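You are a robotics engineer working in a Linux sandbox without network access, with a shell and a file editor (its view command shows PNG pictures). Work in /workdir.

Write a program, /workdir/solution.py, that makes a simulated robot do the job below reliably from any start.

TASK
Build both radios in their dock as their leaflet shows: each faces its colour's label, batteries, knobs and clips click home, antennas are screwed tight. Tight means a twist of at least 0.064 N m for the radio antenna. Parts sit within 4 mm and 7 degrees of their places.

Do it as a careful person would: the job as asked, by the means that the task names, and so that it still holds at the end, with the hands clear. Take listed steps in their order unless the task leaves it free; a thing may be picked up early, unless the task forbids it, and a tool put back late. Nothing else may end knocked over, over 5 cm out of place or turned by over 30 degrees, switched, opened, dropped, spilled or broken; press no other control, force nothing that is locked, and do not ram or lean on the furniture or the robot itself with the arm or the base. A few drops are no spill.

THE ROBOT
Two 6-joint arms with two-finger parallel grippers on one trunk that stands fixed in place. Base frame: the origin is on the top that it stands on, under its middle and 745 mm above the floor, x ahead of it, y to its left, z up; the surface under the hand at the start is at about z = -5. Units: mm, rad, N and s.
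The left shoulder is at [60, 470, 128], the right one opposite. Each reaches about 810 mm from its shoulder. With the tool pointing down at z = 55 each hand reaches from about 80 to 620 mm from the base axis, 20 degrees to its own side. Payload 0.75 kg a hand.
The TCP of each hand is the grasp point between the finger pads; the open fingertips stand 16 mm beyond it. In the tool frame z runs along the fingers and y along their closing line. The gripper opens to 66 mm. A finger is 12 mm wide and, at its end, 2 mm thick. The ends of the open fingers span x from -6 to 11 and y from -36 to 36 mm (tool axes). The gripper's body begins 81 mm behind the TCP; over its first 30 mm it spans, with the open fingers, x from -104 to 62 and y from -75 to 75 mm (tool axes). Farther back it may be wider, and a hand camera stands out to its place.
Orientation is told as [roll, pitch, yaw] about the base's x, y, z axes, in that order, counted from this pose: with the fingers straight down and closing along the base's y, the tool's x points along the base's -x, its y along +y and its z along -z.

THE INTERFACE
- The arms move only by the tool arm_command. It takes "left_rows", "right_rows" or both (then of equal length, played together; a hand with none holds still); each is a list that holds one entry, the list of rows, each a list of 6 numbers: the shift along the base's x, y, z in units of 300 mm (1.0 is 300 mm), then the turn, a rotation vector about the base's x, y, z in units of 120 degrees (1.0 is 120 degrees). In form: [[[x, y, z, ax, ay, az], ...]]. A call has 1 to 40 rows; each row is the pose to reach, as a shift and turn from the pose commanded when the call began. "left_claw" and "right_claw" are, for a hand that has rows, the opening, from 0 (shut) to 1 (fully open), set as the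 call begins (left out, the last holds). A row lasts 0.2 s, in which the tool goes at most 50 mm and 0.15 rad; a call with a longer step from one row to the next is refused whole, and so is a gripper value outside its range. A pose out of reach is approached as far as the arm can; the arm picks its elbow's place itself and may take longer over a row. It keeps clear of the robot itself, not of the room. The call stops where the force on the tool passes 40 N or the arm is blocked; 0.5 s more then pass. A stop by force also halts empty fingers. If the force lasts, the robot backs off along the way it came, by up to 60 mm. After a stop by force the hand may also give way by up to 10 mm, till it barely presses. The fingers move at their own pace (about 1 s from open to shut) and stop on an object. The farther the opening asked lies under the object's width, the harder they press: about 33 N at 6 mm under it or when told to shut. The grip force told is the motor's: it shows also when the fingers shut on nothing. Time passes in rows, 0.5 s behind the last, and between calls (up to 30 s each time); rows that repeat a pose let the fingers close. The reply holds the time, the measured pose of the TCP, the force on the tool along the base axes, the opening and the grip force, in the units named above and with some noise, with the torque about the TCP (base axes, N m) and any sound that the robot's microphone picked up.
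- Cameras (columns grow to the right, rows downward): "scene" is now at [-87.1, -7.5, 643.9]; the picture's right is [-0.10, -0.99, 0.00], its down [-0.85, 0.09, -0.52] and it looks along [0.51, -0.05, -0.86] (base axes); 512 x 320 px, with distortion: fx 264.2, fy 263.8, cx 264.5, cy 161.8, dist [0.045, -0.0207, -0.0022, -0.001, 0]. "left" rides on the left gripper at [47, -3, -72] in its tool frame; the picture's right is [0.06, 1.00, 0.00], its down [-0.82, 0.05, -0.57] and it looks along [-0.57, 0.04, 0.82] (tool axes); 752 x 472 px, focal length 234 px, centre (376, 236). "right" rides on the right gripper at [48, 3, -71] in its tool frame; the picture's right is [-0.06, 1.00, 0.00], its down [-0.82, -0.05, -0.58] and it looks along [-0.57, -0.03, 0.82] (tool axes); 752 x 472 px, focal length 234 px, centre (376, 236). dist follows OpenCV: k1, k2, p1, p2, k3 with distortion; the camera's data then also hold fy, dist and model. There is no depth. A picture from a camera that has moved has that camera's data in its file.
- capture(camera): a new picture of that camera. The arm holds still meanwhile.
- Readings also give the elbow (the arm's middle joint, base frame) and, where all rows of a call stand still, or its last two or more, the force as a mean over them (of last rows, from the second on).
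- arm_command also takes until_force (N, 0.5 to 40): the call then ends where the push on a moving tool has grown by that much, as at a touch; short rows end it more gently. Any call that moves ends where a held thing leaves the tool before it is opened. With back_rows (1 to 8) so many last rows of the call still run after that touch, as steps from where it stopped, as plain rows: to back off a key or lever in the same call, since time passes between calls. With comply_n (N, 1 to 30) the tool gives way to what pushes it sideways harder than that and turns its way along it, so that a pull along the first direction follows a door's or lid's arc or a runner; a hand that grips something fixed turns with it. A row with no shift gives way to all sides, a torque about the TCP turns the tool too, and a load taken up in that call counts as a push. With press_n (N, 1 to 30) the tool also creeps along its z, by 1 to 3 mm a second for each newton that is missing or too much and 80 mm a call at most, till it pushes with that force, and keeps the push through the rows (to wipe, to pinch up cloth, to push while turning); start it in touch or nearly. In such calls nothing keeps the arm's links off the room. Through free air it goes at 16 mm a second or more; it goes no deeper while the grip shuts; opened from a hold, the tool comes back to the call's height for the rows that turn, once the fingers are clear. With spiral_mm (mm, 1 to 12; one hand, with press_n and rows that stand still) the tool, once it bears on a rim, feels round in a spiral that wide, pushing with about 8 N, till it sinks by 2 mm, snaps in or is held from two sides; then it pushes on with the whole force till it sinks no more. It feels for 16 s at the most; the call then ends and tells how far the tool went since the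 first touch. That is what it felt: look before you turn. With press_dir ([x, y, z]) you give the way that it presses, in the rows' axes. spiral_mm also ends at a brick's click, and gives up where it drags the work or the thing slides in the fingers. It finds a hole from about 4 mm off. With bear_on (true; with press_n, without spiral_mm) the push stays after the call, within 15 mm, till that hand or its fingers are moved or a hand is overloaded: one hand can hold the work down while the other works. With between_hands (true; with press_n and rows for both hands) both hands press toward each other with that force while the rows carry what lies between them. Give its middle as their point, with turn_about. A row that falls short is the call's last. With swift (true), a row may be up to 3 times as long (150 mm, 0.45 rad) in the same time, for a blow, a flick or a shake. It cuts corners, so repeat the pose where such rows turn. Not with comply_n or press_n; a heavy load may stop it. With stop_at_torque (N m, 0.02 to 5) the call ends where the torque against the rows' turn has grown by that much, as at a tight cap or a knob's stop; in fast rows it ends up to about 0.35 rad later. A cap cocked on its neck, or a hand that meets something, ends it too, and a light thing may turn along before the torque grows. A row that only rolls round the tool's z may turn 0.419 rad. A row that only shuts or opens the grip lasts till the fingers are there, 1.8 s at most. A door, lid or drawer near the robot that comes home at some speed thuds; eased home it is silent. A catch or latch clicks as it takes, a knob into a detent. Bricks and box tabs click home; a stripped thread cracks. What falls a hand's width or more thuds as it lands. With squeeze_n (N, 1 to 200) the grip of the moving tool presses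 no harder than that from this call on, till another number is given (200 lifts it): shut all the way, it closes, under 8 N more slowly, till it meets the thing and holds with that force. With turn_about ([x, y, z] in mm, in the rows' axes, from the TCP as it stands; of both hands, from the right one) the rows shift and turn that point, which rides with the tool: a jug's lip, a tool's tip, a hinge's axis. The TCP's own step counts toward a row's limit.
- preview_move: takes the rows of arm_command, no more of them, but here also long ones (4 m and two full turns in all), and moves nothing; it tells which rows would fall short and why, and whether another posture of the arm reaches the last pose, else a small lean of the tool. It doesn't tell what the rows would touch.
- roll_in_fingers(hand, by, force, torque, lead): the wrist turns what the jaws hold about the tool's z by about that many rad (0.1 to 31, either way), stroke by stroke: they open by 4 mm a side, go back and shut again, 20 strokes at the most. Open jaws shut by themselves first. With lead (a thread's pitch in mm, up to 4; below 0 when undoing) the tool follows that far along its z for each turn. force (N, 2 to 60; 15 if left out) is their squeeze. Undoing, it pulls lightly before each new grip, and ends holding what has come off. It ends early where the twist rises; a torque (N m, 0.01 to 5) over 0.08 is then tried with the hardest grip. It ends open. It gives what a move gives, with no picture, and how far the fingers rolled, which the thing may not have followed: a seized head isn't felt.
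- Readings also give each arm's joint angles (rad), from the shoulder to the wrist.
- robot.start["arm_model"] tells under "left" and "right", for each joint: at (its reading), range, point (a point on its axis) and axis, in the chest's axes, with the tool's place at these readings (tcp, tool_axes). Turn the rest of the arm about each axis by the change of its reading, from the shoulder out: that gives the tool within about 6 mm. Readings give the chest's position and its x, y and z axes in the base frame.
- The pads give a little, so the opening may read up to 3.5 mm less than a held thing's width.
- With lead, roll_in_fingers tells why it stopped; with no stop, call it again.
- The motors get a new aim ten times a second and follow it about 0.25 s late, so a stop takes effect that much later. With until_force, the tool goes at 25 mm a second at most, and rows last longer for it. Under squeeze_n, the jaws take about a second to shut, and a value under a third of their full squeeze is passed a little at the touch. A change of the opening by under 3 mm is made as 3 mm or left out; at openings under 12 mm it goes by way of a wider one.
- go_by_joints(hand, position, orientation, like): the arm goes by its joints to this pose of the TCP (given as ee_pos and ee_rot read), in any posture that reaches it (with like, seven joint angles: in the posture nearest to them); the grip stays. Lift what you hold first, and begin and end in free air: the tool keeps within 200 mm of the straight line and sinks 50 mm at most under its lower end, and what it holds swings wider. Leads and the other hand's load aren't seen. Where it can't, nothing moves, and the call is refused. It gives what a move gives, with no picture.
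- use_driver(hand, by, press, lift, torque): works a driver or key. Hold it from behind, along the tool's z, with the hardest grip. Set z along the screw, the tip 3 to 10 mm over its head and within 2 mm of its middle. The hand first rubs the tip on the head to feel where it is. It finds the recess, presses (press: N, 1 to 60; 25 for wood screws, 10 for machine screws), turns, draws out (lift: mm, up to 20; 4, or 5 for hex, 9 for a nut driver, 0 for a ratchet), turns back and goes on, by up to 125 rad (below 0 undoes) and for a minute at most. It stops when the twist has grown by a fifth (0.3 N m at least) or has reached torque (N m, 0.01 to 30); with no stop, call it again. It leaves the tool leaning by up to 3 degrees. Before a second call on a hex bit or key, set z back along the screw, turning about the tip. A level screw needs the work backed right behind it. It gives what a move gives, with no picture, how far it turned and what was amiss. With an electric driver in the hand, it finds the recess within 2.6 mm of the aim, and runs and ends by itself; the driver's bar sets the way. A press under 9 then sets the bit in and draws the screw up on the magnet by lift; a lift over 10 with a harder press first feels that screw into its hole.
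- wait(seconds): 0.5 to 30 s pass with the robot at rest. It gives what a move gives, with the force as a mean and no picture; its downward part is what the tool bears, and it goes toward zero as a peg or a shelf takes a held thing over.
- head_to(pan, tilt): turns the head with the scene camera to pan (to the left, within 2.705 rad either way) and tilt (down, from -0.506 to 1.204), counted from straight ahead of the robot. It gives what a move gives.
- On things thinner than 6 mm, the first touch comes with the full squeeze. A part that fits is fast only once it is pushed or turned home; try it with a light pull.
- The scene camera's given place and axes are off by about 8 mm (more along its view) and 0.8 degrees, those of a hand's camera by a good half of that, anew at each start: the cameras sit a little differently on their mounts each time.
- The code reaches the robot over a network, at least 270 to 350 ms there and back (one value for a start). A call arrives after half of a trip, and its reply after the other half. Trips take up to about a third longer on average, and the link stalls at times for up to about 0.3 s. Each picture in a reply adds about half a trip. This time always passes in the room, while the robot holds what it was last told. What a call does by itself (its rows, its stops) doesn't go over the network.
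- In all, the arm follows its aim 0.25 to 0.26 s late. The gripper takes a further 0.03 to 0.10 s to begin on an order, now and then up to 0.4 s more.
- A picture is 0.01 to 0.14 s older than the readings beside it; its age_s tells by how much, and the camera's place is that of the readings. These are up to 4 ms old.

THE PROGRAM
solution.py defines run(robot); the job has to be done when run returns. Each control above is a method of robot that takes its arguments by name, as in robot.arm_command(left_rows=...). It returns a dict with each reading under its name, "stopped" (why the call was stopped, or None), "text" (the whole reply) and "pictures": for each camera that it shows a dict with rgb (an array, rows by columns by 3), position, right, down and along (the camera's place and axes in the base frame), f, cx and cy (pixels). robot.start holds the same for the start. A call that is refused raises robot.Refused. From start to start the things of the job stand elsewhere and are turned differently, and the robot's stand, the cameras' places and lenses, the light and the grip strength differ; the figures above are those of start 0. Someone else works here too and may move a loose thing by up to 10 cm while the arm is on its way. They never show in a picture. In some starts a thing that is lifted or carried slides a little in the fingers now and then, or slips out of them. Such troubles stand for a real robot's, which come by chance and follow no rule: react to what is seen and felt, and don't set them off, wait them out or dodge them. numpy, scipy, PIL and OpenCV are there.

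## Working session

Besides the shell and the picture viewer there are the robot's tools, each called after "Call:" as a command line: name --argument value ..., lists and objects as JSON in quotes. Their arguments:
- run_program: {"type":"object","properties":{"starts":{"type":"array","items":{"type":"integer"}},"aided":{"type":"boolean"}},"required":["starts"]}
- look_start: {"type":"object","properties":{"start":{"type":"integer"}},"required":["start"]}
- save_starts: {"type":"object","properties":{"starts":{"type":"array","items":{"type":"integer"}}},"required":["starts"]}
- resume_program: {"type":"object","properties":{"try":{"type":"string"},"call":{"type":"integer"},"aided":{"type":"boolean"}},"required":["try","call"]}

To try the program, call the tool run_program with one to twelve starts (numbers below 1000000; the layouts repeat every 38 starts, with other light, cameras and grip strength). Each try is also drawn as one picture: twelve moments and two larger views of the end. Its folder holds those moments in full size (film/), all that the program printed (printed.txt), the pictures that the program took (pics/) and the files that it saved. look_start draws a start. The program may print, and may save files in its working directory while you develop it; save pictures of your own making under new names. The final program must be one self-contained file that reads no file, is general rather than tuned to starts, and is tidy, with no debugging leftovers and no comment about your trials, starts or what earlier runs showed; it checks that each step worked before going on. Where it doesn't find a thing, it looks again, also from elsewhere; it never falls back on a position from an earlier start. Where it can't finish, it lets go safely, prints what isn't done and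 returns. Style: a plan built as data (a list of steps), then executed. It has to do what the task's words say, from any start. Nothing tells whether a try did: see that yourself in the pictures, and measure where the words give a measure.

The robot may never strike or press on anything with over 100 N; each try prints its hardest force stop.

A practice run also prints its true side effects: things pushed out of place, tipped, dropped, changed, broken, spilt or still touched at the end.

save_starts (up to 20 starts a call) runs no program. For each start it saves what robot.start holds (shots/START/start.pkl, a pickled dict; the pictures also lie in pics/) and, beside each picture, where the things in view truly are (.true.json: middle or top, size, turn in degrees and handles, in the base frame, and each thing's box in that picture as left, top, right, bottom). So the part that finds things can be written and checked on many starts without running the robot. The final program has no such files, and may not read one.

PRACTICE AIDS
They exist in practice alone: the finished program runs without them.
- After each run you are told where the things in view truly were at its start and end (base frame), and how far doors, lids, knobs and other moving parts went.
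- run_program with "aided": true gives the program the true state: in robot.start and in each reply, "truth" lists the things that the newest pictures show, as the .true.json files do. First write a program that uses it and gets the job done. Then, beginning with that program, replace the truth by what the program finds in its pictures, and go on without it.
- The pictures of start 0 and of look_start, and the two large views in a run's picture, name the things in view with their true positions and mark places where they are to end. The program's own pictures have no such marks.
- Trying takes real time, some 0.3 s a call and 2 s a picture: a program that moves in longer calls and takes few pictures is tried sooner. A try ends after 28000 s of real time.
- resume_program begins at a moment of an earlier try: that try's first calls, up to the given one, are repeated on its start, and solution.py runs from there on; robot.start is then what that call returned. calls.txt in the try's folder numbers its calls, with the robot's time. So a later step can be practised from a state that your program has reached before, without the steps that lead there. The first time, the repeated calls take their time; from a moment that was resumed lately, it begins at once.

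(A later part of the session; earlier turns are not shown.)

```bash
cd /workdir && cat src/e_room.py src/f_finding.py
```

```text
# ---------------------------------------------------------------- keeping clear

def finger_balls():
    """Balls (x, y, z, radius) on the skin of a finger; y counts outward from the pad."""
    sections = np.array([(-70, -25, 25, 6, 30), (-50, -31, 30, 6, 28), (-35, -26, 24, 5, 25),
                         (-15, -16.5, 16.5, 3, 17), (0, -9, 13, 1.2, 10), (16, -2, 9, 0, 2.5)])
    balls = []
    for z in (16, 12, 8, 4, 0, -5, -10, -15, -22, -29, -36, -44, -52, -61):
        x0, x1, y0, y1 = (np.interp(z, sections[:, 0], column) for column in sections.T[1:])
        spacing = 6 - (z - 16) / 10
        across = [(x, y) for x in np.linspace(x0, x1, int((x1 - x0) / spacing) + 2) for y in (y0, y1)]
        along = [(x, y) for x in (x0, x1) for y in np.linspace(y0, y1, int((y1 - y0) / spacing) + 2)[1:-1]]
        balls += [(x, y, z, 0) for x, y in across + along]
    return np.array(balls)


FINGER_BALLS = finger_balls()
HAND_BALLS = np.array([(x, y, -85, 20) for x in (-22, 0, 22) for y in np.linspace(-63, 63, 7)]
                      + [(x, y, -115, 29) for x in (-54, -79, -104) for y in (-13, 13)]
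                      + [(0, 0, z, 40) for z in (-115, -145, -175, -205)] + [(47, 0, -82, 19)])
FOREARM_SHARES, FOREARM_RADIUS = np.linspace(0, .9, 8)[:, None], 42.0
TRUNK = Shape(lathe(0, 0, [(-20, 58), (50, 58)], spacing=30), lathe(0, 0, [(0, 35), (700, 35)], spacing=30))
ARM_BASE = Shape(box((-200, 104), (-104, 104), (-150, -107), spacing=50),
                 *[lathe(0, 0, [(-128, radius), (top, radius)], spacing=30) for top, radius in ((-98, 104), (-47, 78), (50, 58))])


def hand_balls(gap, load=None, grasp=None):
    """Groups of balls that stand for the hand, and for the shape that it holds by that grasp, in the tool's frame."""
    fingers = np.vstack([(FINGER_BALLS + (0, gap / 2, 0, 0)) * (1, s, 1, 1) for s in SIDES])
    groups = [HAND_BALLS, fingers[fingers[:, 2] > -12], fingers[fingers[:, 2] <= -12]]
    return groups + ([np.pad(carry(inv(grasp), load.points), ((0, 0), (0, 1)))] if load else [])


def room_for(centres, radii, things, within):
    """For each set of balls, how far it stays from the table and the things, up to `within`."""
    room = np.minimum((centres[..., 2] - radii).min(-1) - TABLE_Z, within)
    reach, columns = within + np.max(radii), np.ascontiguousarray(centres.swapaxes(1, 2))
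    low, high = columns.min(2), columns.max(2)
    for thing in things:
        corners = carry(thing.pose, list(itertools.product(*zip(thing.shape.low, thing.shape.high))))
        near = (room > -25) & (low < corners.max(0) + reach).all(1) & (high > corners.min(0) - reach).all(1)
        if near.any():
            room[near] = np.minimum(room[near], (thing.distance(centres[near], reach) - radii).min(-1))
    return room


def hand_room(tools, balls, things, within=15.0):
    room = np.full(len(tools), float(within))
    for group in balls:
        open_ = room > -25
        room[open_] = np.minimum(room[open_], room_for(carry(tools[open_], group[:, :3]), group[:, 3], things, within))
    return room


def forearm(arm, joints):
    elbows, wrists = arm.model.elbow(joints), carry(arm.model.tool(joints), [-Z * HAND])
    return elbows[:, None] * (1 - FOREARM_SHARES) + wrists * FOREARM_SHARES


def arm_room(arm, joints, balls, things, within=15.0):
    return np.minimum(hand_room(arm.model.tool(joints), balls, things, within),
                      room_for(forearm(arm, joints), FOREARM_RADIUS, things, within))


def arm_as_things(arm):
    """Coarse hulls around an arm's links, for the other arm to keep off."""
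    star = np.array(list(itertools.product((-1, 1), repeat=3))) * .85
    balls, elbow = np.vstack(hand_balls(arm.gap)), arm.model.elbow(arm.joints)
    hand = carry(arm.tool, (balls[:, None, :3] + star * (balls[:, None, 3:] + 3)).reshape(-1, 3))
    limbs = [np.vstack([end + star * FOREARM_RADIUS for end in (elbow, other)])
             for other in (carry(arm.tool, -Z * HAND), arm.model.shoulder()[:3, 3])]
    return [Thing(Shape(Solid(corners, spacing=30))) for corners in [hand] + limbs]


def low_ways(arm, goal, count=500):
    """Ways to the goal for a load that should not have far to fall; the lowest and shortest come first."""
    shares, by_joints = np.linspace(0, 1, 21), arm.model.tool(np.linspace(arm.joints, goal, 21))
    start, end = by_joints[[0, -1]]
    a, b, ways = start[:3, 3], end[:3, 3], []
    for k in range(count):
        bends = a + np.sort(DICE.uniform(-.3, 1.3, (2, 1)), 0).clip(0, 1) * (b - a)
        bends += DICE.uniform((-140, -140, 0), (140, 140, 170), (2, 3)) * DICE.uniform(0, 1, 3) * min(k / 100, 1)
        corners = np.array([a, *bends, b])
        marks = np.r_[0, np.cumsum(length(np.diff(corners, axis=0)) + 1)]
        places = np.stack([np.interp(shares * marks[-1], marks, column) for column in corners.T], 1)
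        turns = (by_joints if k % 2 else moved(start, shares[:, None] * change(start, end)))[:, :3, :3]
        ways.append(((marks[-1] + 300) * places[:, 2].mean(), pose(places, turns)))
    joints = arm.model.joints(arm.eased(np.array([way for _, way in sorted(ways, key=lambda way: way[0])])))
    joints[:, 0], joints[:, -1] = arm.joints, goal
    return joints[within_limits(joints[:, 2:-2]).all(1) & (np.abs(np.diff(joints, axis=1)).max((1, 2)) < .45), 1:]


def find_way(arm, goal, balls, things):
    """Joint angles to pass on a free way to the goal, or None."""
    ends = np.array([arm.joints, goal])
    room_at_ends = np.minimum(arm_room(arm, ends, balls, things, 20) - 1.5, 18)
    tips = arm.model.tool(ends)[:, :3, 3]

    def clear(joints):
        away = length(arm.model.tool(joints)[:, None, :3, 3] - tips)
        needed = np.minimum((room_at_ends + .15 * np.maximum(away - 10, 0)).min(1), 18)
        return (within_limits(joints) | (away.min(1) < 60)) & (arm_room(arm, joints, balls, things, 20) >= needed)

    def free(a, b):
        return clear(np.linspace(a, b, int(np.max(np.abs(b - a) * (6, 6, 5, 2, 2.5, 1.3)) * 6) + 2)).all()

    def raised(joints, by):
        higher = arm.model.joints(moved(arm.model.tool(joints), np.r_[Z * by, 0, 0, 0]))
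        higher[[3, 5]] = np.where(np.abs(higher - joints)[[3, 5]].max() < 1, higher[[3, 5]], joints[[3, 5]])
        return np.clip(higher, LOWEST + .02, np.minimum(HIGHEST - .02, (9, 9, 9, 9, 1.78, 9)))

    if arm.load:
        ways = low_ways(arm, goal)
        for station in (9, 4, 14, 1, 17, 7, 12):
            ways = ways[clear(ways[:, station])] if len(ways) else ways
        for way in ways[:20]:
            if all(free(a, b) for a, b in zip([ends[0], *way], way)):
                return way
    if free(*ends):
        return [goal]
    for up, down in ((60, 0), (0, 60), (60, 60), (130, 0), (0, 130), (130, 60), (60, 130), (130, 130), (220, 220)):
        corners = [ends[0], raised(ends[0], up), raised(goal, down), goal]
        if all(free(a, b) for a, b in zip(corners, corners[1:])):
            return corners[1:]
    for _ in range(150):
        drawn = [raised(end, DICE.uniform(30, 200)) + DICE.normal(size=6) * (.15, .1, .1, .2, .1, .3)
                 + DICE.uniform(0, .4) * np.array([0, -1, 1, 0, 0, 0]) for end in ends]
        corners = [ends[0], *np.clip(drawn, LOWEST + .02, HIGHEST - .02), goal]
        if all(free(a, b) for a, b in zip(corners, corners[1:])):
            return corners[1:]
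    return None


# ---------------------------------------------------------------- finding things in pictures

def ink_masks(view):
    """Which pixels show each ink, judged against the colour of the bright ground."""
    red, green, blue = np.moveaxis(cv2.GaussianBlur(view.rgb, (0, 0), .6) / view.white, 2, 0)
    masks = {YELLOW: (np.minimum(red, green * 1.15) - blue > .1 + .25 * red) & (green > .62 * red) & (green < 1.05 * red),
             BLUE: (blue - red > .09 + .3 * blue) & (blue > 1.12 * green),
             RED: (red - np.maximum(green, blue) > .07 + .3 * red) & (green - blue < .17 * red)}
    masks[DARK] = (np.maximum(np.maximum(red, green), blue) < .5) & ~(masks[YELLOW] | masks[BLUE] | masks[RED])
    return masks


def evidence(view, ink, known):
    """A picture that is 1 where the ink shows apart from the known things, 0 where it can't be told, else below 0."""
    masks = ink_masks(view)
    shown = masks[ink] & (view.blind == 0)
    unknown = view.blind | view.cover([thing for thing in known if thing is not BOARD and thing.shape is not LEAFLET], 2)
    if ink == DARK:
        unknown |= view.cover([thing for thing in known if thing.shape is LEAFLET], 2) & shown
        unknown |= view.cover([thing for thing in known if thing.shape in (TRUNK, ARM_BASE)], 7)
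        shown &= unknown == 0
    elif ink != RED:
        unknown |= masks[DARK] & (cv2.dilate(shown.astype(np.uint8), np.ones((25, 25), np.uint8)) > 0)
    holes, _ = ndimage.label(~shown & (unknown == 0))
    small = np.bincount(holes.ravel()) < 2500
    unknown |= small[holes]
    shown |= small[holes] & ndimage.binary_fill_holes(shown)
    away = cv2.distanceTransform(((unknown == 0) & ~shown).astype(np.uint8), cv2.DIST_L2, 3)
    return shown - np.minimum(away, 6) / 3


def ground_under(points):
    """The height of the board or the table under these points."""
    return np.where((np.abs(points - BOARD.shape.middle) < BOARD.shape.high - BOARD.shape.middle)[..., :2].all(-1), 0, TABLE_Z)


def resting(shape, turns, spots):
    """The poses in which the shape, so turned, rests with its middle over these spots."""
    frames = pose((spots - turns @ shape.middle) * (1, 1, 0), turns)
    points = carry(frames, shape.points)
    return pose(Z * (ground_under(points) - points[..., 2]).max(-1, keepdims=True)) @ frames


def lattice(low, high, spacing):
    return np.stack(np.meshgrid(*[np.arange(a, b, spacing, np.float32) for a, b in zip(low, high)], indexing="ij"), -1)


def agreement(clues, points):
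    """How well the views agree (1 at best) that these points lie in the ink; a clue is a view and its evidence."""
    votes = np.zeros((2,) + points.shape[:-1], np.float32)
    for view, image in clues:
        vote = sample(image, view.project(points), True, 0)
        weight = np.minimum(1, (330 / length(points - view.eye)) ** 3)
        votes += weight * vote, weight * (vote != 0)
    return votes[0] / (votes[1] + .5)


def inked_patches(clues, area):
    """Groups of points of the ground, 3 mm apart, above which the ink shows; the largest first."""
    points = lattice(*area, 3)
    points[..., 2] = ground_under(points)
    filled = np.max([agreement(clues, points + Z * height) for height in (7, 16, 32)], 0) > .3
    labels, _ = ndimage.label(ndimage.binary_dilation(filled))
    sizes = np.bincount(labels[filled])
    return [points[filled & (labels == k)] for k in np.argsort(-sizes)[:14] if sizes[k] > 6]


def tilts_of(kind):
    """Turns, in degrees, by which a part may lie, and how unlikely each is."""
    if kind.round:
        return [(X * 0, 0), (X * 90, 0), (X * 60, .1)] + ([] if kind in KNOBS else [(X * 105, .1), (X * 30, .1)])
    return ([(X * tilt, 0) for tilt in {*kind.rests, 0, 90, 180}] + [(Y * 90, 0), (Y * -90, 0)]
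            + [(axis * tilt, .1) for axis in (X, Y) for tilt in (-140, -110, -70, -45, -20, 20, 40, 60, 110, 140)])


def rough_poses(kind, patch, clues, count):
    """Poses of a part's middle, resting on the patch, in which the part lies best within its ink."""
    shape, found = kind.shape, []
    low, high = patch.min(0) - shape.radius * np.array([1.6, 1.6, .1]), patch.max(0) + 1.8 * shape.radius
    spacing = max(shape.radius / 20, np.prod(high - low) ** (1 / 3) / 60)
    volume = np.pad(agreement(clues, lattice(low, high, spacing)), 1, constant_values=-2)
    points = .95 * (DICE.permutation(shape.points)[:80] - shape.middle)
    for (tilt, penalty), heading in itertools.product(tilts_of(kind), range(0, 360, 15)):
        if kind.round and heading >= (1 if tilt[0] == 0 else 180 if kind in KNOBS and tilt[0] == 90 else 360):
            continue
        turn, spots = rot(Z * heading * DEG) @ rot(tilt * DEG), DICE.choice(patch, 50)
        for scatter in (.3, .12, .04):
            spots = spots + DICE.normal(size=(50, 3)) * (1, 1, 0) * scatter * shape.radius
            placed = spots[:, None] + points @ turn.T
            placed[..., 2] += (ground_under(placed) - placed[..., 2]).max(1, keepdims=True) + 1
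            cells = np.clip(((placed - low) / spacing + 1.5).astype(int), 0, np.array(volume.shape) - 1)
            merits = volume[cells[..., 0], cells[..., 1], cells[..., 2]].mean(1)
            spots = spots[merits.argmax()]
            if merits.max() < -.6:
                break
        found.append((merits.max() - penalty, turn, spots))
    found.sort(key=lambda one: -one[0])
    chosen = []
    for merit, turn, spot in found:
        frame = resting(shape, turn, spot) @ pose(shape.middle)
        if merit < max(-.1, found[0][0] - .6) or len(chosen) == count:
            break
        if all(length(change(frame, other)[3:]) > 32 * DEG for other in chosen):
            chosen.append(frame)
    return chosen


def sharpened(kind, middle, views, things):
    """Shifts a rough pose of a part's middle to where its outline shows best. Returns how well, and the part."""
    part = Part(kind, middle @ pose(-kind.shape.middle), views)
    marks = []
    for view in views:
        points, out, inks, weight = view.outline(part, things)
        if len(points) > 5:
            chosen = DICE.choice(len(points), 50, p=weight / weight.sum())
            marks.append((view, carry(inv(middle), points[chosen]), out[chosen], inks[chosen], weight.sum()))

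    def merit(frames, blur):
        total = sum(size * view.contrast(view.project(carry(frames, points)), out, inks, blur).mean(-1)
                    for view, points, out, inks, size in marks)
        return total / sum(mark[-1] for mark in marks)

    if not marks:
        return 0, part
    if kind in KNOBS:
        grid = pose(lattice((-12, -12, 0), (13, 13, 1), 1.5).reshape(-1, 3)) @ middle
        middle = hunt(grid[merit(grid, 1.5).argmax()], doubt(1, (3, 3, 7)), merit, (1, 1), 100)
    else:
        middle = hunt(middle, doubt(kind.shape.radius * np.array([.1, .1, .07]), 7), merit, (6, 6, 4, 4, 2, 2), 160)
    part.pose = middle @ pose(-kind.shape.middle)
    return merit(middle, 1), part


def clearness(part, views, things):
    """The contrast along the part's outline, summed over the views, and how much outline there is."""
    total = np.zeros(2)
    for view in views:
        points, out, inks, weight = view.outline(part, things)
        if len(points):
            total += weight @ view.contrast(view.project(points), out, inks, 1.5), weight.sum()
    return total


def hole_on_top(knob):
    """Whether the views show the knob's dark hole at the end that is taken for its top; negative if at the other."""
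    ring, vote = rot(Z * np.linspace(0, 2 * np.pi, 16, False)[:, None]) @ X, 0.0
    for view, (s, height) in itertools.product(knob.views, ((-1, 0), (1, knob.shape.high[2]))):
        inner, outer = (carry(knob.pose, ring * radius + Z * height) for radius in (1.5, 5.6))
        ray = view.eye - inner.mean(0)
        facing = s * unit(ray) @ knob.pose[:3, 2]
        if facing > .25 and view.shows(outer).all():
            inside, around = (np.median(sample(view.rgb, view.project(points)).max(1)) + 5.0 for points in (inner, outer))
            vote += s * np.clip(.82 - inside / around, -.18, .18) * (facing * 300 / length(ray)) ** 2
    return vote


def peaks(values, width, count):
    """The indices of the highest local maxima, highest first."""
    places = np.argwhere(values == ndimage.maximum_filter(values, width))
    return places[np.argsort(-values[tuple(places.T)])[:count]]


def find_dock(view):
    """The pose of the robot's base in the dock's frame, from a view whose pose is in the base frame; or None."""
    in_base, light = view.pose, view.rgb.mean(2)
    darker = cv2.GaussianBlur(light, (0, 0), view.f / 10) - cv2.GaussianBlur(light, (0, 0), view.f / 16)
    spots = [spot for spot in view.on_level(peaks(darker, 31, 12)[:, ::-1], 30) if spot[0] > 100 and length(spot) < 600]
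    best = 0, in_base
    for heading, spot in itertools.product(sorted(range(-180, 180, 15), key=abs), spots[:3]):
        view.pose = inv(pose(spot * (1, 1, 0), rot(Z * (heading - 90) * DEG))) @ in_base
        lever = np.eye(6)
        lever[:3, 3:] = np.cross(view.eye, np.eye(3))
        share = locate_camera(view, lever @ doubt((14, 10, 10), (1, 1, 6)) @ lever.T)
        best = max(best, (share, view.pose), key=lambda found: found[0])
        if share > .8:
            break
    share, view.pose = best
    turn = rot(Z * change(in_base, view.pose)[5])
    return pose(view.eye - turn @ in_base[:3, 3], turn) if share > .6 else None


def leaflet_lines(columns):
    """The level and the upright lines that frame a leaflet's pictures: points on them and on either side."""
    foot, up = SHEET[:2].mean(0), unit(SHEET[3] - SHEET[0])
    level = [foot + x * X + v * up for v in (9, 97, 185, 270) for x in range(-180, 181, 15)]
    upright = [foot + x * X + v * up for x in np.linspace(-201, 201, columns + 1) for v in range(15, 270, 12)]
    return [np.array([points + by * across for by in (0, -5, 5)]) for points, across in ((level, up), (upright, X))]


def place_leaflet(leaflet, views):
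    """Moves a leaflet to where the views show the thin lines of its grid."""
    views = sorted(views, key=lambda view: -view.shows(carry(leaflet.pose, LEAFLET.points)).sum())[:10]
    lights = [np.where(view.blind, np.nan, view.tone).astype(np.float32) for view in views]

    def search(start, lines, *ranges):
        x, y, turn = np.array(list(itertools.product(*ranges))).T[..., None]
        frames, merits = start @ pose(x * X + y * Y, rot(turn * DEG * Z)), 0
        points = carry(frames, lines.reshape(-1, 3))
        for view, light in zip(views, lights):
            tones = sample(light, view.project(points), True, np.nan).reshape(len(frames), 3, -1)
            depth = tones[:, 1:].min(1) - tones[:, 0] - np.abs(tones[:, 1] - tones[:, 2]) / 2
            merits += np.nansum(np.clip(depth, -.01, .04), 1)
        return merits.max(), frames[merits.argmax()]

    found, (_, rough) = [], search(leaflet.pose, leaflet_lines(1)[0], (0,), range(-40, 121, 2), np.arange(-15, 15, .7))
    for columns in (3, 4, 5):
        lines = np.hstack(leaflet_lines(columns))
        _, frame = search(rough, lines, range(-80, 81, 2), (-3, 0, 3), (0,))
        found.append(search(frame, lines, range(-3, 4), range(-4, 5), np.arange(-1, 1.1, .25)))
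    leaflet.pose = max(found, key=lambda one: one[0])[1]


def faint_spots(views, known, area):
    """Places on the ground where the views, laid over each other, show something of a knob's size."""
    points = lattice(*area, 1.5)[:, :, 0]
    points[..., 2] = ground_under(points) + 8
    total = np.zeros((2,) + points.shape[:2], np.float32)
    for view in views:
        pixels = view.project(points)
        hidden = view.blind | view.cover([BOARD_RIM] + [thing for thing in known if thing is not BOARD], 2)
        hidden |= view.cover([thing for thing in known if thing.shape in (TRUNK, ARM_BASE)], 7)
        free, tone = 1 - sample(hidden, pixels, False, 1).astype(np.float32), sample(view.tone, pixels)
        fine, coarse = (cv2.GaussianBlur(tone * free, (0, 0), blur) / (cv2.GaussianBlur(free, (0, 0), blur) + 1e-6) for blur in (.8, 2))
        weight = free * np.minimum(3, (280 / length(points - view.eye)) ** 4)
        total += weight * np.tanh(25 * (fine - coarse)), weight
    unrest = cv2.blur(np.abs(total[0]) / (total[1] + .7), (13, 13))
    return [points[i, j] for i, j in peaks(cv2.GaussianBlur(unrest, (0, 0), 2), 17, int(np.sqrt(unrest.size) / 30) + 1)]
```

```bash
cd /workdir && cat src/g_bench.py src/h_planning.py
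```

```text
# ---------------------------------------------------------------- what the robot knows

TABLE_AREA = (-560, -320, 0), (560, 290, 1)
HOLDERS = {ANTENNAS: [pose((s * 345, 70, 0)) for s in SIDES]}


def around(spot, reach):
    return (spot[0] - reach, spot[1] - reach, 0), (spot[0] + reach, spot[1] + reach, 1)


class Bench:
    """The arms, the things on the table and the pictures taken of them."""

    def __init__(self, robot, needed=()):
        self.robot, self.arms = robot, [Arm(robot, side) for side in SIDES]
        self.leaflets = [Thing(LEAFLET, pose((side * 270, 250, TABLE_Z))) for side in SIDES]
        self.scenery, self.parts, self.views = FIXTURES + self.leaflets, [], []
        self.radios, self.needed, self.last_seen = {}, list(needed), {}
        self.overview, self.barred = None, []  # the head's view; tool poses that could not be reached

    def other(self, arm):
        return self.arms[arm.side < 0]

    def things(self, *apart):
        return [thing for thing in self.scenery + self.parts if thing not in apart]

    def obstacles(self, arm, *apart):
        return self.things(arm.load, *apart) + arm_as_things(self.other(arm))

    def seat(self, step):
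        return self.radios.get(step.side, DOCK).pose @ pose(step.seat)

    def forget(self, part):
        self.parts.remove(part)
        self.last_seen[part.kind], self.views = part.middle, []

    def confirm(self, part, view):
        """Brings a part's pose up to date by a new view; a part that is not there any more is forgotten."""
        part.views = part.views[:4] + [view]
        self.refit(part, part.views, pose(part.middle), doubt((2, 2, .3), (.7, .7, 4)))
        (contrast, amount), share = clearness(part, [view], self.things()), self.share(part, [view])
        debug_view(self, view, part, share)  # DEBUG
        trace("  confirm", float(contrast / (amount + .01)), float(amount), float(hole_on_top(part)) if part.kind in KNOBS else "")  # DEBUG
        if part.kind in KNOBS and hole_on_top(part) > .05:
            part.flip(X).doubtful = share < .4
            raise Setback("the %s lies the other way round" % part.kind.name)
        if amount > 8 and (share < .4 or contrast < (.55 if part.kind is GREY_KNOBS else .35) * amount):
            self.forget(part)
            raise Setback("the %s is not where it was" % part.kind.name)

    def is_free(self, part, frame):
        points = carry(frame, part.shape.points)
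        return all(other.distance(points).min() > 2 for other in self.parts if other is not part)

    def travel(self, arm, goal, gap=None):
        balls = hand_balls(max(arm.gap, gap or 0), arm.load and arm.load.shape, arm.grasp)
        way = find_way(arm, goal, balls, self.obstacles(arm))
        if way is None:
            raise Setback("no free way for the %s arm" % arm.name)
        arm.follow(arm.paced(way), gap, dwell=2)

    def withdraw(self, arm):
        if np.abs(arm.joints - arm.rest).max() > .1:
            self.travel(arm, arm.rest)

    def reach(self, arm, tool, gap=None):
        self.withdraw(self.other(arm))
        self.barred.append(tool)
        self.travel(arm, np.clip(arm.model.joints(arm.eased(tool)), LOWEST - .05, HIGHEST + .05), gap)
        self.barred.pop()

    def find_bearings(self):
        for arm in self.arms:
            arm.follow(arm.paced([arm.rest]), OPEN)
        for pan, tilt in ((0, 1), (.35, .9), (-.35, .9), (0, .7), (0, 1.2)):
            picture = self.robot.capture(camera="scene")["pictures"]["scene"]
            self.overview = View(picture, camera_pose(picture))
            base = find_dock(self.overview)
            if base is not None:
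                break
            self.robot.head_to(pan=pan, tilt=tilt)
        else:
            raise Setback("the dock was not found")
        self.scenery.append(Thing(TRUNK, base))
        for arm in self.arms:
            arm.model = Calibration(base @ arm.shoulder, arm.mount)
            arm.base = Thing(ARM_BASE, arm.model.shoulder())
            self.scenery.append(arm.base)

    def look(self, arm):
        view = arm.capture()
        if arm.load:
            arm.load.pose = arm.tool @ inv(arm.grasp)
        view.share = locate_camera(view, arm.model.camera_doubt(arm.joints), self.parts)
        if view.share > .5:
            arm.model.add(arm.joints, view.pose, fixture_pull(view, self.parts, 2))
            arm.base.pose = arm.model.shoulder()
        self.views.append(view)
        return view

    def refit(self, part, views, pivot, spread, reach=12):
        """Lays a part on the views' edges, so many pixels off at most; its spread is about the pivot pose.

        Returns the share of its outline that fits.
        """
        before, things = part.pose, self.things()
        attached, axes = inv(pivot) @ before, np.kron(np.eye(2), pivot[:3, :3])
        spread, outlines = axes @ spread @ axes.T, [view.outline(part, things) for view in views]
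        ballots = [view.ballot(outline, pivot[:3, 3], reach) for view, outline in zip(views, outlines) if len(outline[0])]

        def merit(frames, slack):
            steps = change(pivot, frames)
            return sum(count(steps, slack) for count in ballots) - .5 * (steps @ np.linalg.inv(spread) * steps).sum(1)

        def pull(frame, reach):
            part.pose = frame @ attached
            return sum(view.pull(view.outline(part, things), frame[:3, 3], reach) for view in views)

        start = hunt(pivot, 2 * spread, merit, (4, 3, 3, 2, 2))
        part.pose = settle(start, pull, (4, 3, 2, 2), spread, pivot) @ attached
        if part.kind.round:
            part.pose = pose(part.pose[:3, 3], rot(swing(before[:3, 2], part.pose[:3, 2])) @ before[:3, :3])
        return self.share(part, views)

    def share(self, part, views):
        return share_of(sum(view.support(view.outline(part, self.things())) for view in views))

    def identify(self, kind, middles, views):
        """The part that these rough poses of its middle lead to, and how clearly the views show it (0 to 1)."""
        things = self.things()
        guesses = sorted((sharpened(kind, middle, views[:5], things) for middle in middles), key=lambda guess: -guess[0])
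        parts = [part for merit, part in guesses[:3] if merit > .1]
        if not parts:
            return 0, None
        if not kind.round:
            parts += [Part(kind, parts[0].pose, views).flip(axis) for axis in (X, Y, Z)]
        for part in parts:
            self.refit(part, views, pose(part.middle), doubt(2, 1.5 if kind in KNOBS else 5), 8)
        part = max(parts, key=lambda part: clearness(part, views, things) @ (1, -.4))
        contrast, amount = clearness(part, views, things)
        return contrast / (amount + part.shape.radius / 2), part

    def missing(self):
        wanted = Counter(self.needed)
        wanted.subtract(part.kind for part in self.loose())
        return [kind for kind, count in wanted.items() if count > 0]

    def loose(self):
        return [part for part in self.parts if part not in self.radios.values()]

    def has_room(self, part):
        points = carry(part.pose, part.shape.points)
        return (points[:, 2].min() > TABLE_Z - 3.5
                and all(np.mean(thing.distance(points) < -2) < .2 for thing in self.things(part))
                and all(part.distance(other.middle) > 0 < other.distance(part.middle) for other in self.parts if other is not part))

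    def find_by_ink(self, ink, area):
        """Guesses, each a score and a part, at the missing parts of this ink."""
        clues = [(view, evidence(view, ink, self.things())) for view in self.views]
        for patch in inked_patches(clues, area):
            def worth(clue):
                told = sample(clue[1], clue[0].project(patch + 15 * Z), True, 0) != 0
                return told.mean() / length(clue[0].eye - patch.mean(0)) ** 2

            near, guesses = sorted(clues, key=worth, reverse=True)[:8], [(0, None)]
            for kind in self.missing():
                if kind.ink == ink and 9 * len(patch) > kind.footprint / 3 and guesses[-1][0] < .7:
                    middles = [holder @ pose(kind.shape.middle) for holder in HOLDERS.get(kind, []) * 2
                               if length(patch - holder[:3, 3]).min() < 15]
                    guesses.append(self.identify(kind, middles + rough_poses(kind, patch, near, 10), [view for view, _ in near[:6]]))
            yield max(guesses, key=lambda guess: guess[0])

    def find_grey(self, area):
        """Guesses at the grey knobs, which hardly differ from the ground."""
        turns = [rot(Z * heading * DEG) @ rot(X * 90 * DEG) for heading in range(0, 180, 20)] + [np.eye(3)]
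        for spot in faint_spots(self.views, self.things(), area):
            near = [view for view in sorted(self.views, key=lambda view: length(view.eye - spot))
                    if view.shows(spot) and in_sight(view.eye, spot, self.things())][:6]
            middles = resting(GREY_KNOB, np.array(turns), spot) @ pose(GREY_KNOB.middle)
            if BOARD_RIM.distance(spot * (1, 1, 0)) < 15:
                middles = [*middles, *[pose(spot * (1, 1, 0) + Z, rot(Z * heading * DEG) @ rot(X * tilt * DEG))
                                       for tilt in (55, 90) for heading in range(0, 360 if tilt < 90 else 180, 30)]]
            yield self.identify(GREY_KNOBS, middles, near)

    def detect(self, area, least=.45):
        """Looks for the missing parts in the views at hand; clear finds are taken first, as they may hide others."""
        for ink, clear in ((YELLOW, .58), (BLUE, .58), (RED, .58), (DARK, .7), (GREY, .66)):
            while any(kind.ink == ink for kind in self.missing()):
                known, guesses = len(self.parts), self.find_grey(area) if ink == GREY else self.find_by_ink(ink, area)
                for score, part in sorted(guesses, key=lambda guess: -guess[0]):
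                    bar = least if len(self.parts) == known and ink != GREY else clear
                    if part:  # DEBUG
                        part.score = score, self.share(part, part.views)  # DEBUG
                        debug_guess(self, part, score > bar and part.kind in self.missing() and self.has_room(part))  # DEBUG
                    if score > bar and part.kind in self.missing() and self.has_room(part):
                        self.parts.append(part.flip(X) if part.kind in KNOBS and hole_on_top(part) > 0 else part)
                        part.doubtful = (ink == GREY or score < clear or self.share(part, part.views) < .84
                                         or (part.kind in KNOBS and hole_on_top(part) > -.2))
                if len(self.parts) == known:
                    break

    def viewpoints(self, arm, points, lowest):
        """Free postures from which the hand's camera looks down on the points, and how well each shows each point."""
        low, high = points.min(0) - 120, points.max(0) + 120
        lean = rot(DICE.normal(size=(2000, 3)) * (.25, .25, 0))
        tools = pose(DICE.uniform((*low[:2], lowest), (*high[:2], 215), (2000, 3)),
                     lean @ rot(Z * DICE.uniform(-np.pi, np.pi, (2000, 1))) @ DOWN)
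        joints = arm.model.joints(tools[lean[:, 2, 2] > .87])
        joints = np.vstack([joints[within_limits(joints)], arm.rest])
        room = arm_room(arm, joints, hand_balls(OPEN), self.obstacles(arm), 35)
        joints = joints[room >= room.max()]
        probe = View(self.robot.start["pictures"][arm.name], arm.mount)
        probe.blind = probe.cover(fingers_at(np.eye(4), OPEN), 25)
        probe.blind[:30] = probe.blind[:, :60] = probe.blind[:, -60:] = 1
        cameras = arm.model.camera(joints)
        nearness = np.minimum(1, (lowest + 90) / length(points - cameras[:, None, :3, 3]))
        return joints, probe.shows(carry(arm.mount @ inv(cameras), points)) * nearness ** 3

    def tour(self, arm, joints, worth, count):
        """Looks from those of the postures that together show the most."""
        seen, novelty, views = np.zeros(worth.shape[1]), np.ones(len(joints)), []
        self.withdraw(self.other(arm))
        for _ in range(2 * count):
            best = np.argmax(novelty * (worth / (.5 + seen) ** 2).sum(1))
            novelty = np.minimum(novelty, length(joints - joints[best]))
            with suppress(Setback):
                self.travel(arm, joints[best], OPEN)
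                views.append(self.look(arm))
                seen += worth[best]
            if len(views) == count:
                return views
        raise Setback("the %s arm finds no place to look from" % arm.name)

    def sweep(self, arm, area, count, lowest=190):
        return self.tour(arm, *self.viewpoints(arm, lattice(*area, 40).reshape(-1, 3), lowest), count)

    def inspect(self, part):
        """Looks at a doubtful part from close by and from several sides, and makes it out anew."""
        arm, spot, things = self.arms[int(part.middle[0] > 0)], part.middle, self.things(part)
        joints, worth = self.viewpoints(arm, spot[None], 85)
        best = np.argsort(-worth[:, 0])[:120]
        eyes = arm.model.camera(joints[best])[:, :3, 3]
        free = np.array([[in_sight(eye, spot, things)] for eye in eyes])
        facing = unit(eyes - spot) @ part.pose[:3, :3] * (.7, .7, 1.3)
        self.tour(arm, joints[best], worth[best] * free * np.maximum(np.c_[facing, -facing], 0) ** 2, 3)
        self.parts.remove(part)
        known = len(self.parts)
        self.views += [view for view in part.views if view not in self.views]
        self.detect(around(spot, part.shape.radius + 15))
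        for found in self.parts[known:]:
            found.doubtful = False

    def get(self, kind, side):
        """A loose part of this kind, if possible on this side; looks for one if none is known for sure."""
        searches = 0
        for _ in range(12):
            parts = [part for part in self.loose() if part.kind is kind]
            if parts:
                part = max(parts, key=lambda part: part.middle[0] * side)
                if not part.doubtful:
                    return part
                self.inspect(part)
            elif kind in self.last_seen:
                spot = self.last_seen.pop(kind)
                self.sweep(self.arms[int(spot[0] > 0)], around(spot, 121), 5, 150)
                self.detect(around(spot, 230))
            elif searches < 3:
                searches += 1
                self.views = []
                for arm in self.arms:
                    self.sweep(arm, around((arm.side * 260, -10), 261), 6 + 2 * searches, 170)
                self.detect(TABLE_AREA)
        raise Setback("no %s was found" % kind.name)

    def see_fingers(self, arm, views):
        """Calibrates the camera's mount by the fingers, which stand out in the mean of the views."""
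        view = View(self.robot.start["pictures"][arm.name], arm.model.mount())
        view.rgb, fingers = np.mean([v.rgb for v in views], 0).astype(np.uint8), fingers_at(np.eye(4), OPEN)

        def pull(mount, reach):
            view.pose = mount
            return view.pull(view.outlines(fingers), view.eye, reach) * np.r_[np.ones(6), -1]

        mount = settle(view.pose, pull, (14, 10, 7, 5, 3, 2, 2), arm.model.spread[12:, 12:] + doubt(.5, .2))
        arm.model.add_fingers(mount, pull(mount, 2))
        blind = view.cover(fingers, 4)
        for view in views:
            view.blind = blind

    def survey(self):
        for arm in self.arms:
            views = self.sweep(arm, around((0, 0), 61), 3) + self.sweep(arm, around((arm.side * 240, -10), 221), 7)
            self.see_fingers(arm, views)
        for leaflet in self.leaflets:
            place_leaflet(leaflet, [self.overview, *self.views])
        self.detect(TABLE_AREA)


# ---------------------------------------------------------------- choosing grasps

STAND_OFF, LIFT = 50.0, 45.0
REGRASP_COST = 12.0
SPINS = spin(Z * np.arange(0, 360, 15)[:, None] * DEG)
SPOTS = [(x, y, 0) for x in range(-350, 351, 25) for y in range(-90, 111, 20)]
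HOOKS = [pose((s * 325, -30, 7), rot(Z * turn)) @ pose(Y * 2) for s in SIDES for turn in (0, np.pi)]
Move = namedtuple("Move", "cost arm grip start end last")


def backed(tool, by):
    return tool @ pose(-Z * by)


def lifted(tool, by):
    return pose(Z * by) @ tool


def likenesses(kind, frame):
    """The poses in which a part fills the same room as in this one; the first has a round part's x level."""
    if not kind.round:
        return frame[None]
    axis = frame[:3, 2]
    across = unit(np.cross(Z if abs(axis[2]) < .98 else Y, axis))
    return pose(frame[:3, 3], np.stack([across, np.cross(axis, across), axis], 1)) @ SPINS


def parking_poses(bench, part, count):
    """Free places where a part can be put down for a new grasp; the same ones are tried each time."""
    dice, shape, things = np.random.default_rng(count), part.shape, bench.things(part)
    between_arms = [(x, y, z) for x in range(-60, 61, 20) for y, z in ((-88, 0), (-165, TABLE_Z), (-200, TABLE_Z))]
    tilts = dice.choice(part.kind.rests[:1] * 2 + part.kind.rests, (8 * count, 1))
    turns = dice.choice(SPINS[:, :3, :3], 8 * count) @ rot(X * tilts * DEG)
    frames = resting(shape, turns, dice.choice(SPOTS + between_arms * 4, 8 * count))
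    points = carry(frames, shape.points)
    on_board = BOARD.distance(points * (1, 1, 0) - 5 * Z)
    level = (on_board < -3).all(1) | (on_board > 10).all(1)
    frames = frames[level & (room_for(points + Z * 12, 0, things, 11) >= 11)][:count]
    hooks = [hook for hook in HOOKS if part.kind is CLIPS and bench.is_free(part, hook)]
    return np.array([*frames, *hooks])


def access_costs(bench, arm, tools, width, opening, part):
    """For each tool pose, how awkward it is to come open along the fingers and leave shut upward; inf if impossible."""
    costs = np.full(len(tools), np.inf)
    alive = np.flatnonzero(within_limits(arm.model.joints(tools))) if len(tools) else []
    if not len(alive):
        return costs
    tools, things = tools[alive], bench.things(part)
    away = arm.eased(np.array([backed(tools, 20), backed(tools, STAND_OFF), lifted(tools, LIFT)]))
    joints = arm.model.joints(np.array([tools, *away]))
    room = np.where(within_limits(joints).all(0) & (np.abs(joints - joints[0]).max((0, 2)) < .8), 8.0, 0)
    for station, gap in ((0, opening), (0, width), (1, opening), (2, opening), (3, width)):
        free = room > 1
        if free.any():
            room[free] = np.minimum(room[free], arm_room(arm, joints[station, free], hand_balls(gap), things, 8))
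    slack = np.maximum(np.minimum(joints - LOWEST, HIGHEST - joints).min((0, 2)), 0)
    awkward = 5 / np.maximum(room - .7, .1) + .15 / (slack + .08) + (1 + tools[:, 2, 2]) * 2 + 1 / joints[0, :, 2] ** 2
    awkward += np.maximum(22 - (arm.base.distance(carry(tools, HAND_BALLS[:, :3])) - HAND_BALLS[:, 3]).min(1), 0) / 2
    for barred in bench.barred:
        awkward += 20 * np.exp(-length(change(barred, tools) / np.repeat([90, .3], 3)) ** 2)
    costs[alive] = np.where(room > 1, awkward, np.inf)
    return costs


def hold_costs(bench, part, frames, lean=78):
    """The cost of holding the part at each of these poses, with each arm, by each grip; the tool leans so far at most."""
    poses, widths, openings, own_costs = (np.array(column) for column in zip(*part.kind.grips))
    tools = frames[:, None] @ poses
    usable = (-tools[..., 2, 2] > np.cos(lean * DEG)) & (np.abs(tools[..., 2, 1]) < (.3 if part.kind.round else .75))
    costs = np.full((len(frames), 2, len(poses)), np.inf)
    for (k, arm), (width, opening) in itertools.product(enumerate(bench.arms), set(zip(widths, openings))):
        chosen = usable & (widths == width) & (openings == opening)
        costs[:, k][chosen] = access_costs(bench, arm, tools[chosen], width, opening, part)
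    return costs + own_costs + 4 * np.abs(tools[:, None, :, 2, 1])


def next_move(bench, part, goal):
    """The first move of the best chain of grasps that ends with the part set straight down at the goal, or None."""
    starts, goals = likenesses(part.kind, part.pose), likenesses(part.kind, goal)
    taking, finishing = hold_costs(bench, part, starts), 3 * hold_costs(bench, part, goals, 8)
    if not np.isfinite(taking).any():
        return None
    for count in (0, 120, 600):
        ends, leaving = goals, finishing
        if count:
            stops = parking_poses(bench, part, count)
            ends, stopping = np.concatenate([goals, stops]), hold_costs(bench, part, stops)
            for _ in range(4):
                onward = (stopping + leaving.min(0)).min((1, 2), keepdims=True)
                leaving = np.concatenate([finishing, stopping + onward + REGRASP_COST])
            leaving[len(goals):] += (length(stops[:, :3, 3] - part.middle) / 80)[:, None, None]
        totals = taking.min(0) + leaving.min(0)
        if np.isfinite(totals).any():
            a, g = np.unravel_index(totals.argmin(), totals.shape)
            start, end = taking[:, a, g].argmin(), leaving[:, a, g].argmin()
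            return Move(totals[a, g], bench.arms[a], part.kind.grips[g], starts[start], ends[end], end < len(goals))
    return None


def next_drag(bench, part):
    """How the shut fingertips can draw a part that is hemmed in to a freer place, or None."""
    things, points = bench.things(part), carry(part.pose, part.shape.points)
    turns = rot(DICE.normal(size=(3000, 3)) * (.45, .45, 0)) @ rot(Z * DICE.uniform(-np.pi, np.pi, (3000, 1))) @ DOWN
    tools = pose(points[points[:, 2] > points[:, 2].max() - 4].mean(0), turns[turns[:, 2, 2] < -.6]) @ pose((-PAD_X, 0, -TIP_Z))
    starting, drags = np.array([access_costs(bench, arm, tools, 0, 0, part) for arm in bench.arms]), []
    for distance, heading in itertools.product((20, 40, 65), range(0, 360, 20)):
        way = pose(np.linspace(0, distance, 9)[:, None] * (rot(Z * heading * DEG) @ X))
        room = room_for(carry(way, points + 6 * Z), 0, things, 4)
        if room.min() > room[0] - 1 or room.min() > 2:
            gain = np.sort(hold_costs(bench, part, likenesses(part.kind, way[-1] @ part.pose)[:1]), None)[:12]
            cost = np.minimum(gain, 40).mean() + distance / 20 + 8 * (ground_under(carry(way[-1], part.middle)) < points[:, 2].min() - 5)
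            for arm, costs in zip(bench.arms, starting):
                best = np.argsort(costs)[:40]
                totals = cost + costs[best] + sum(access_costs(bench, arm, way[k] @ tools[best], 0, 0, part) for k in (4, 8))
                grip = Grip(inv(part.pose) @ tools[best[totals.argmin()]], 0, 0, 0)
                drags.append(Move(totals.min(), arm, grip, part.pose, way[-1] @ part.pose, False))
    return min((drag for drag in drags if drag.cost < np.inf), key=lambda drag: drag.cost, default=None)
```

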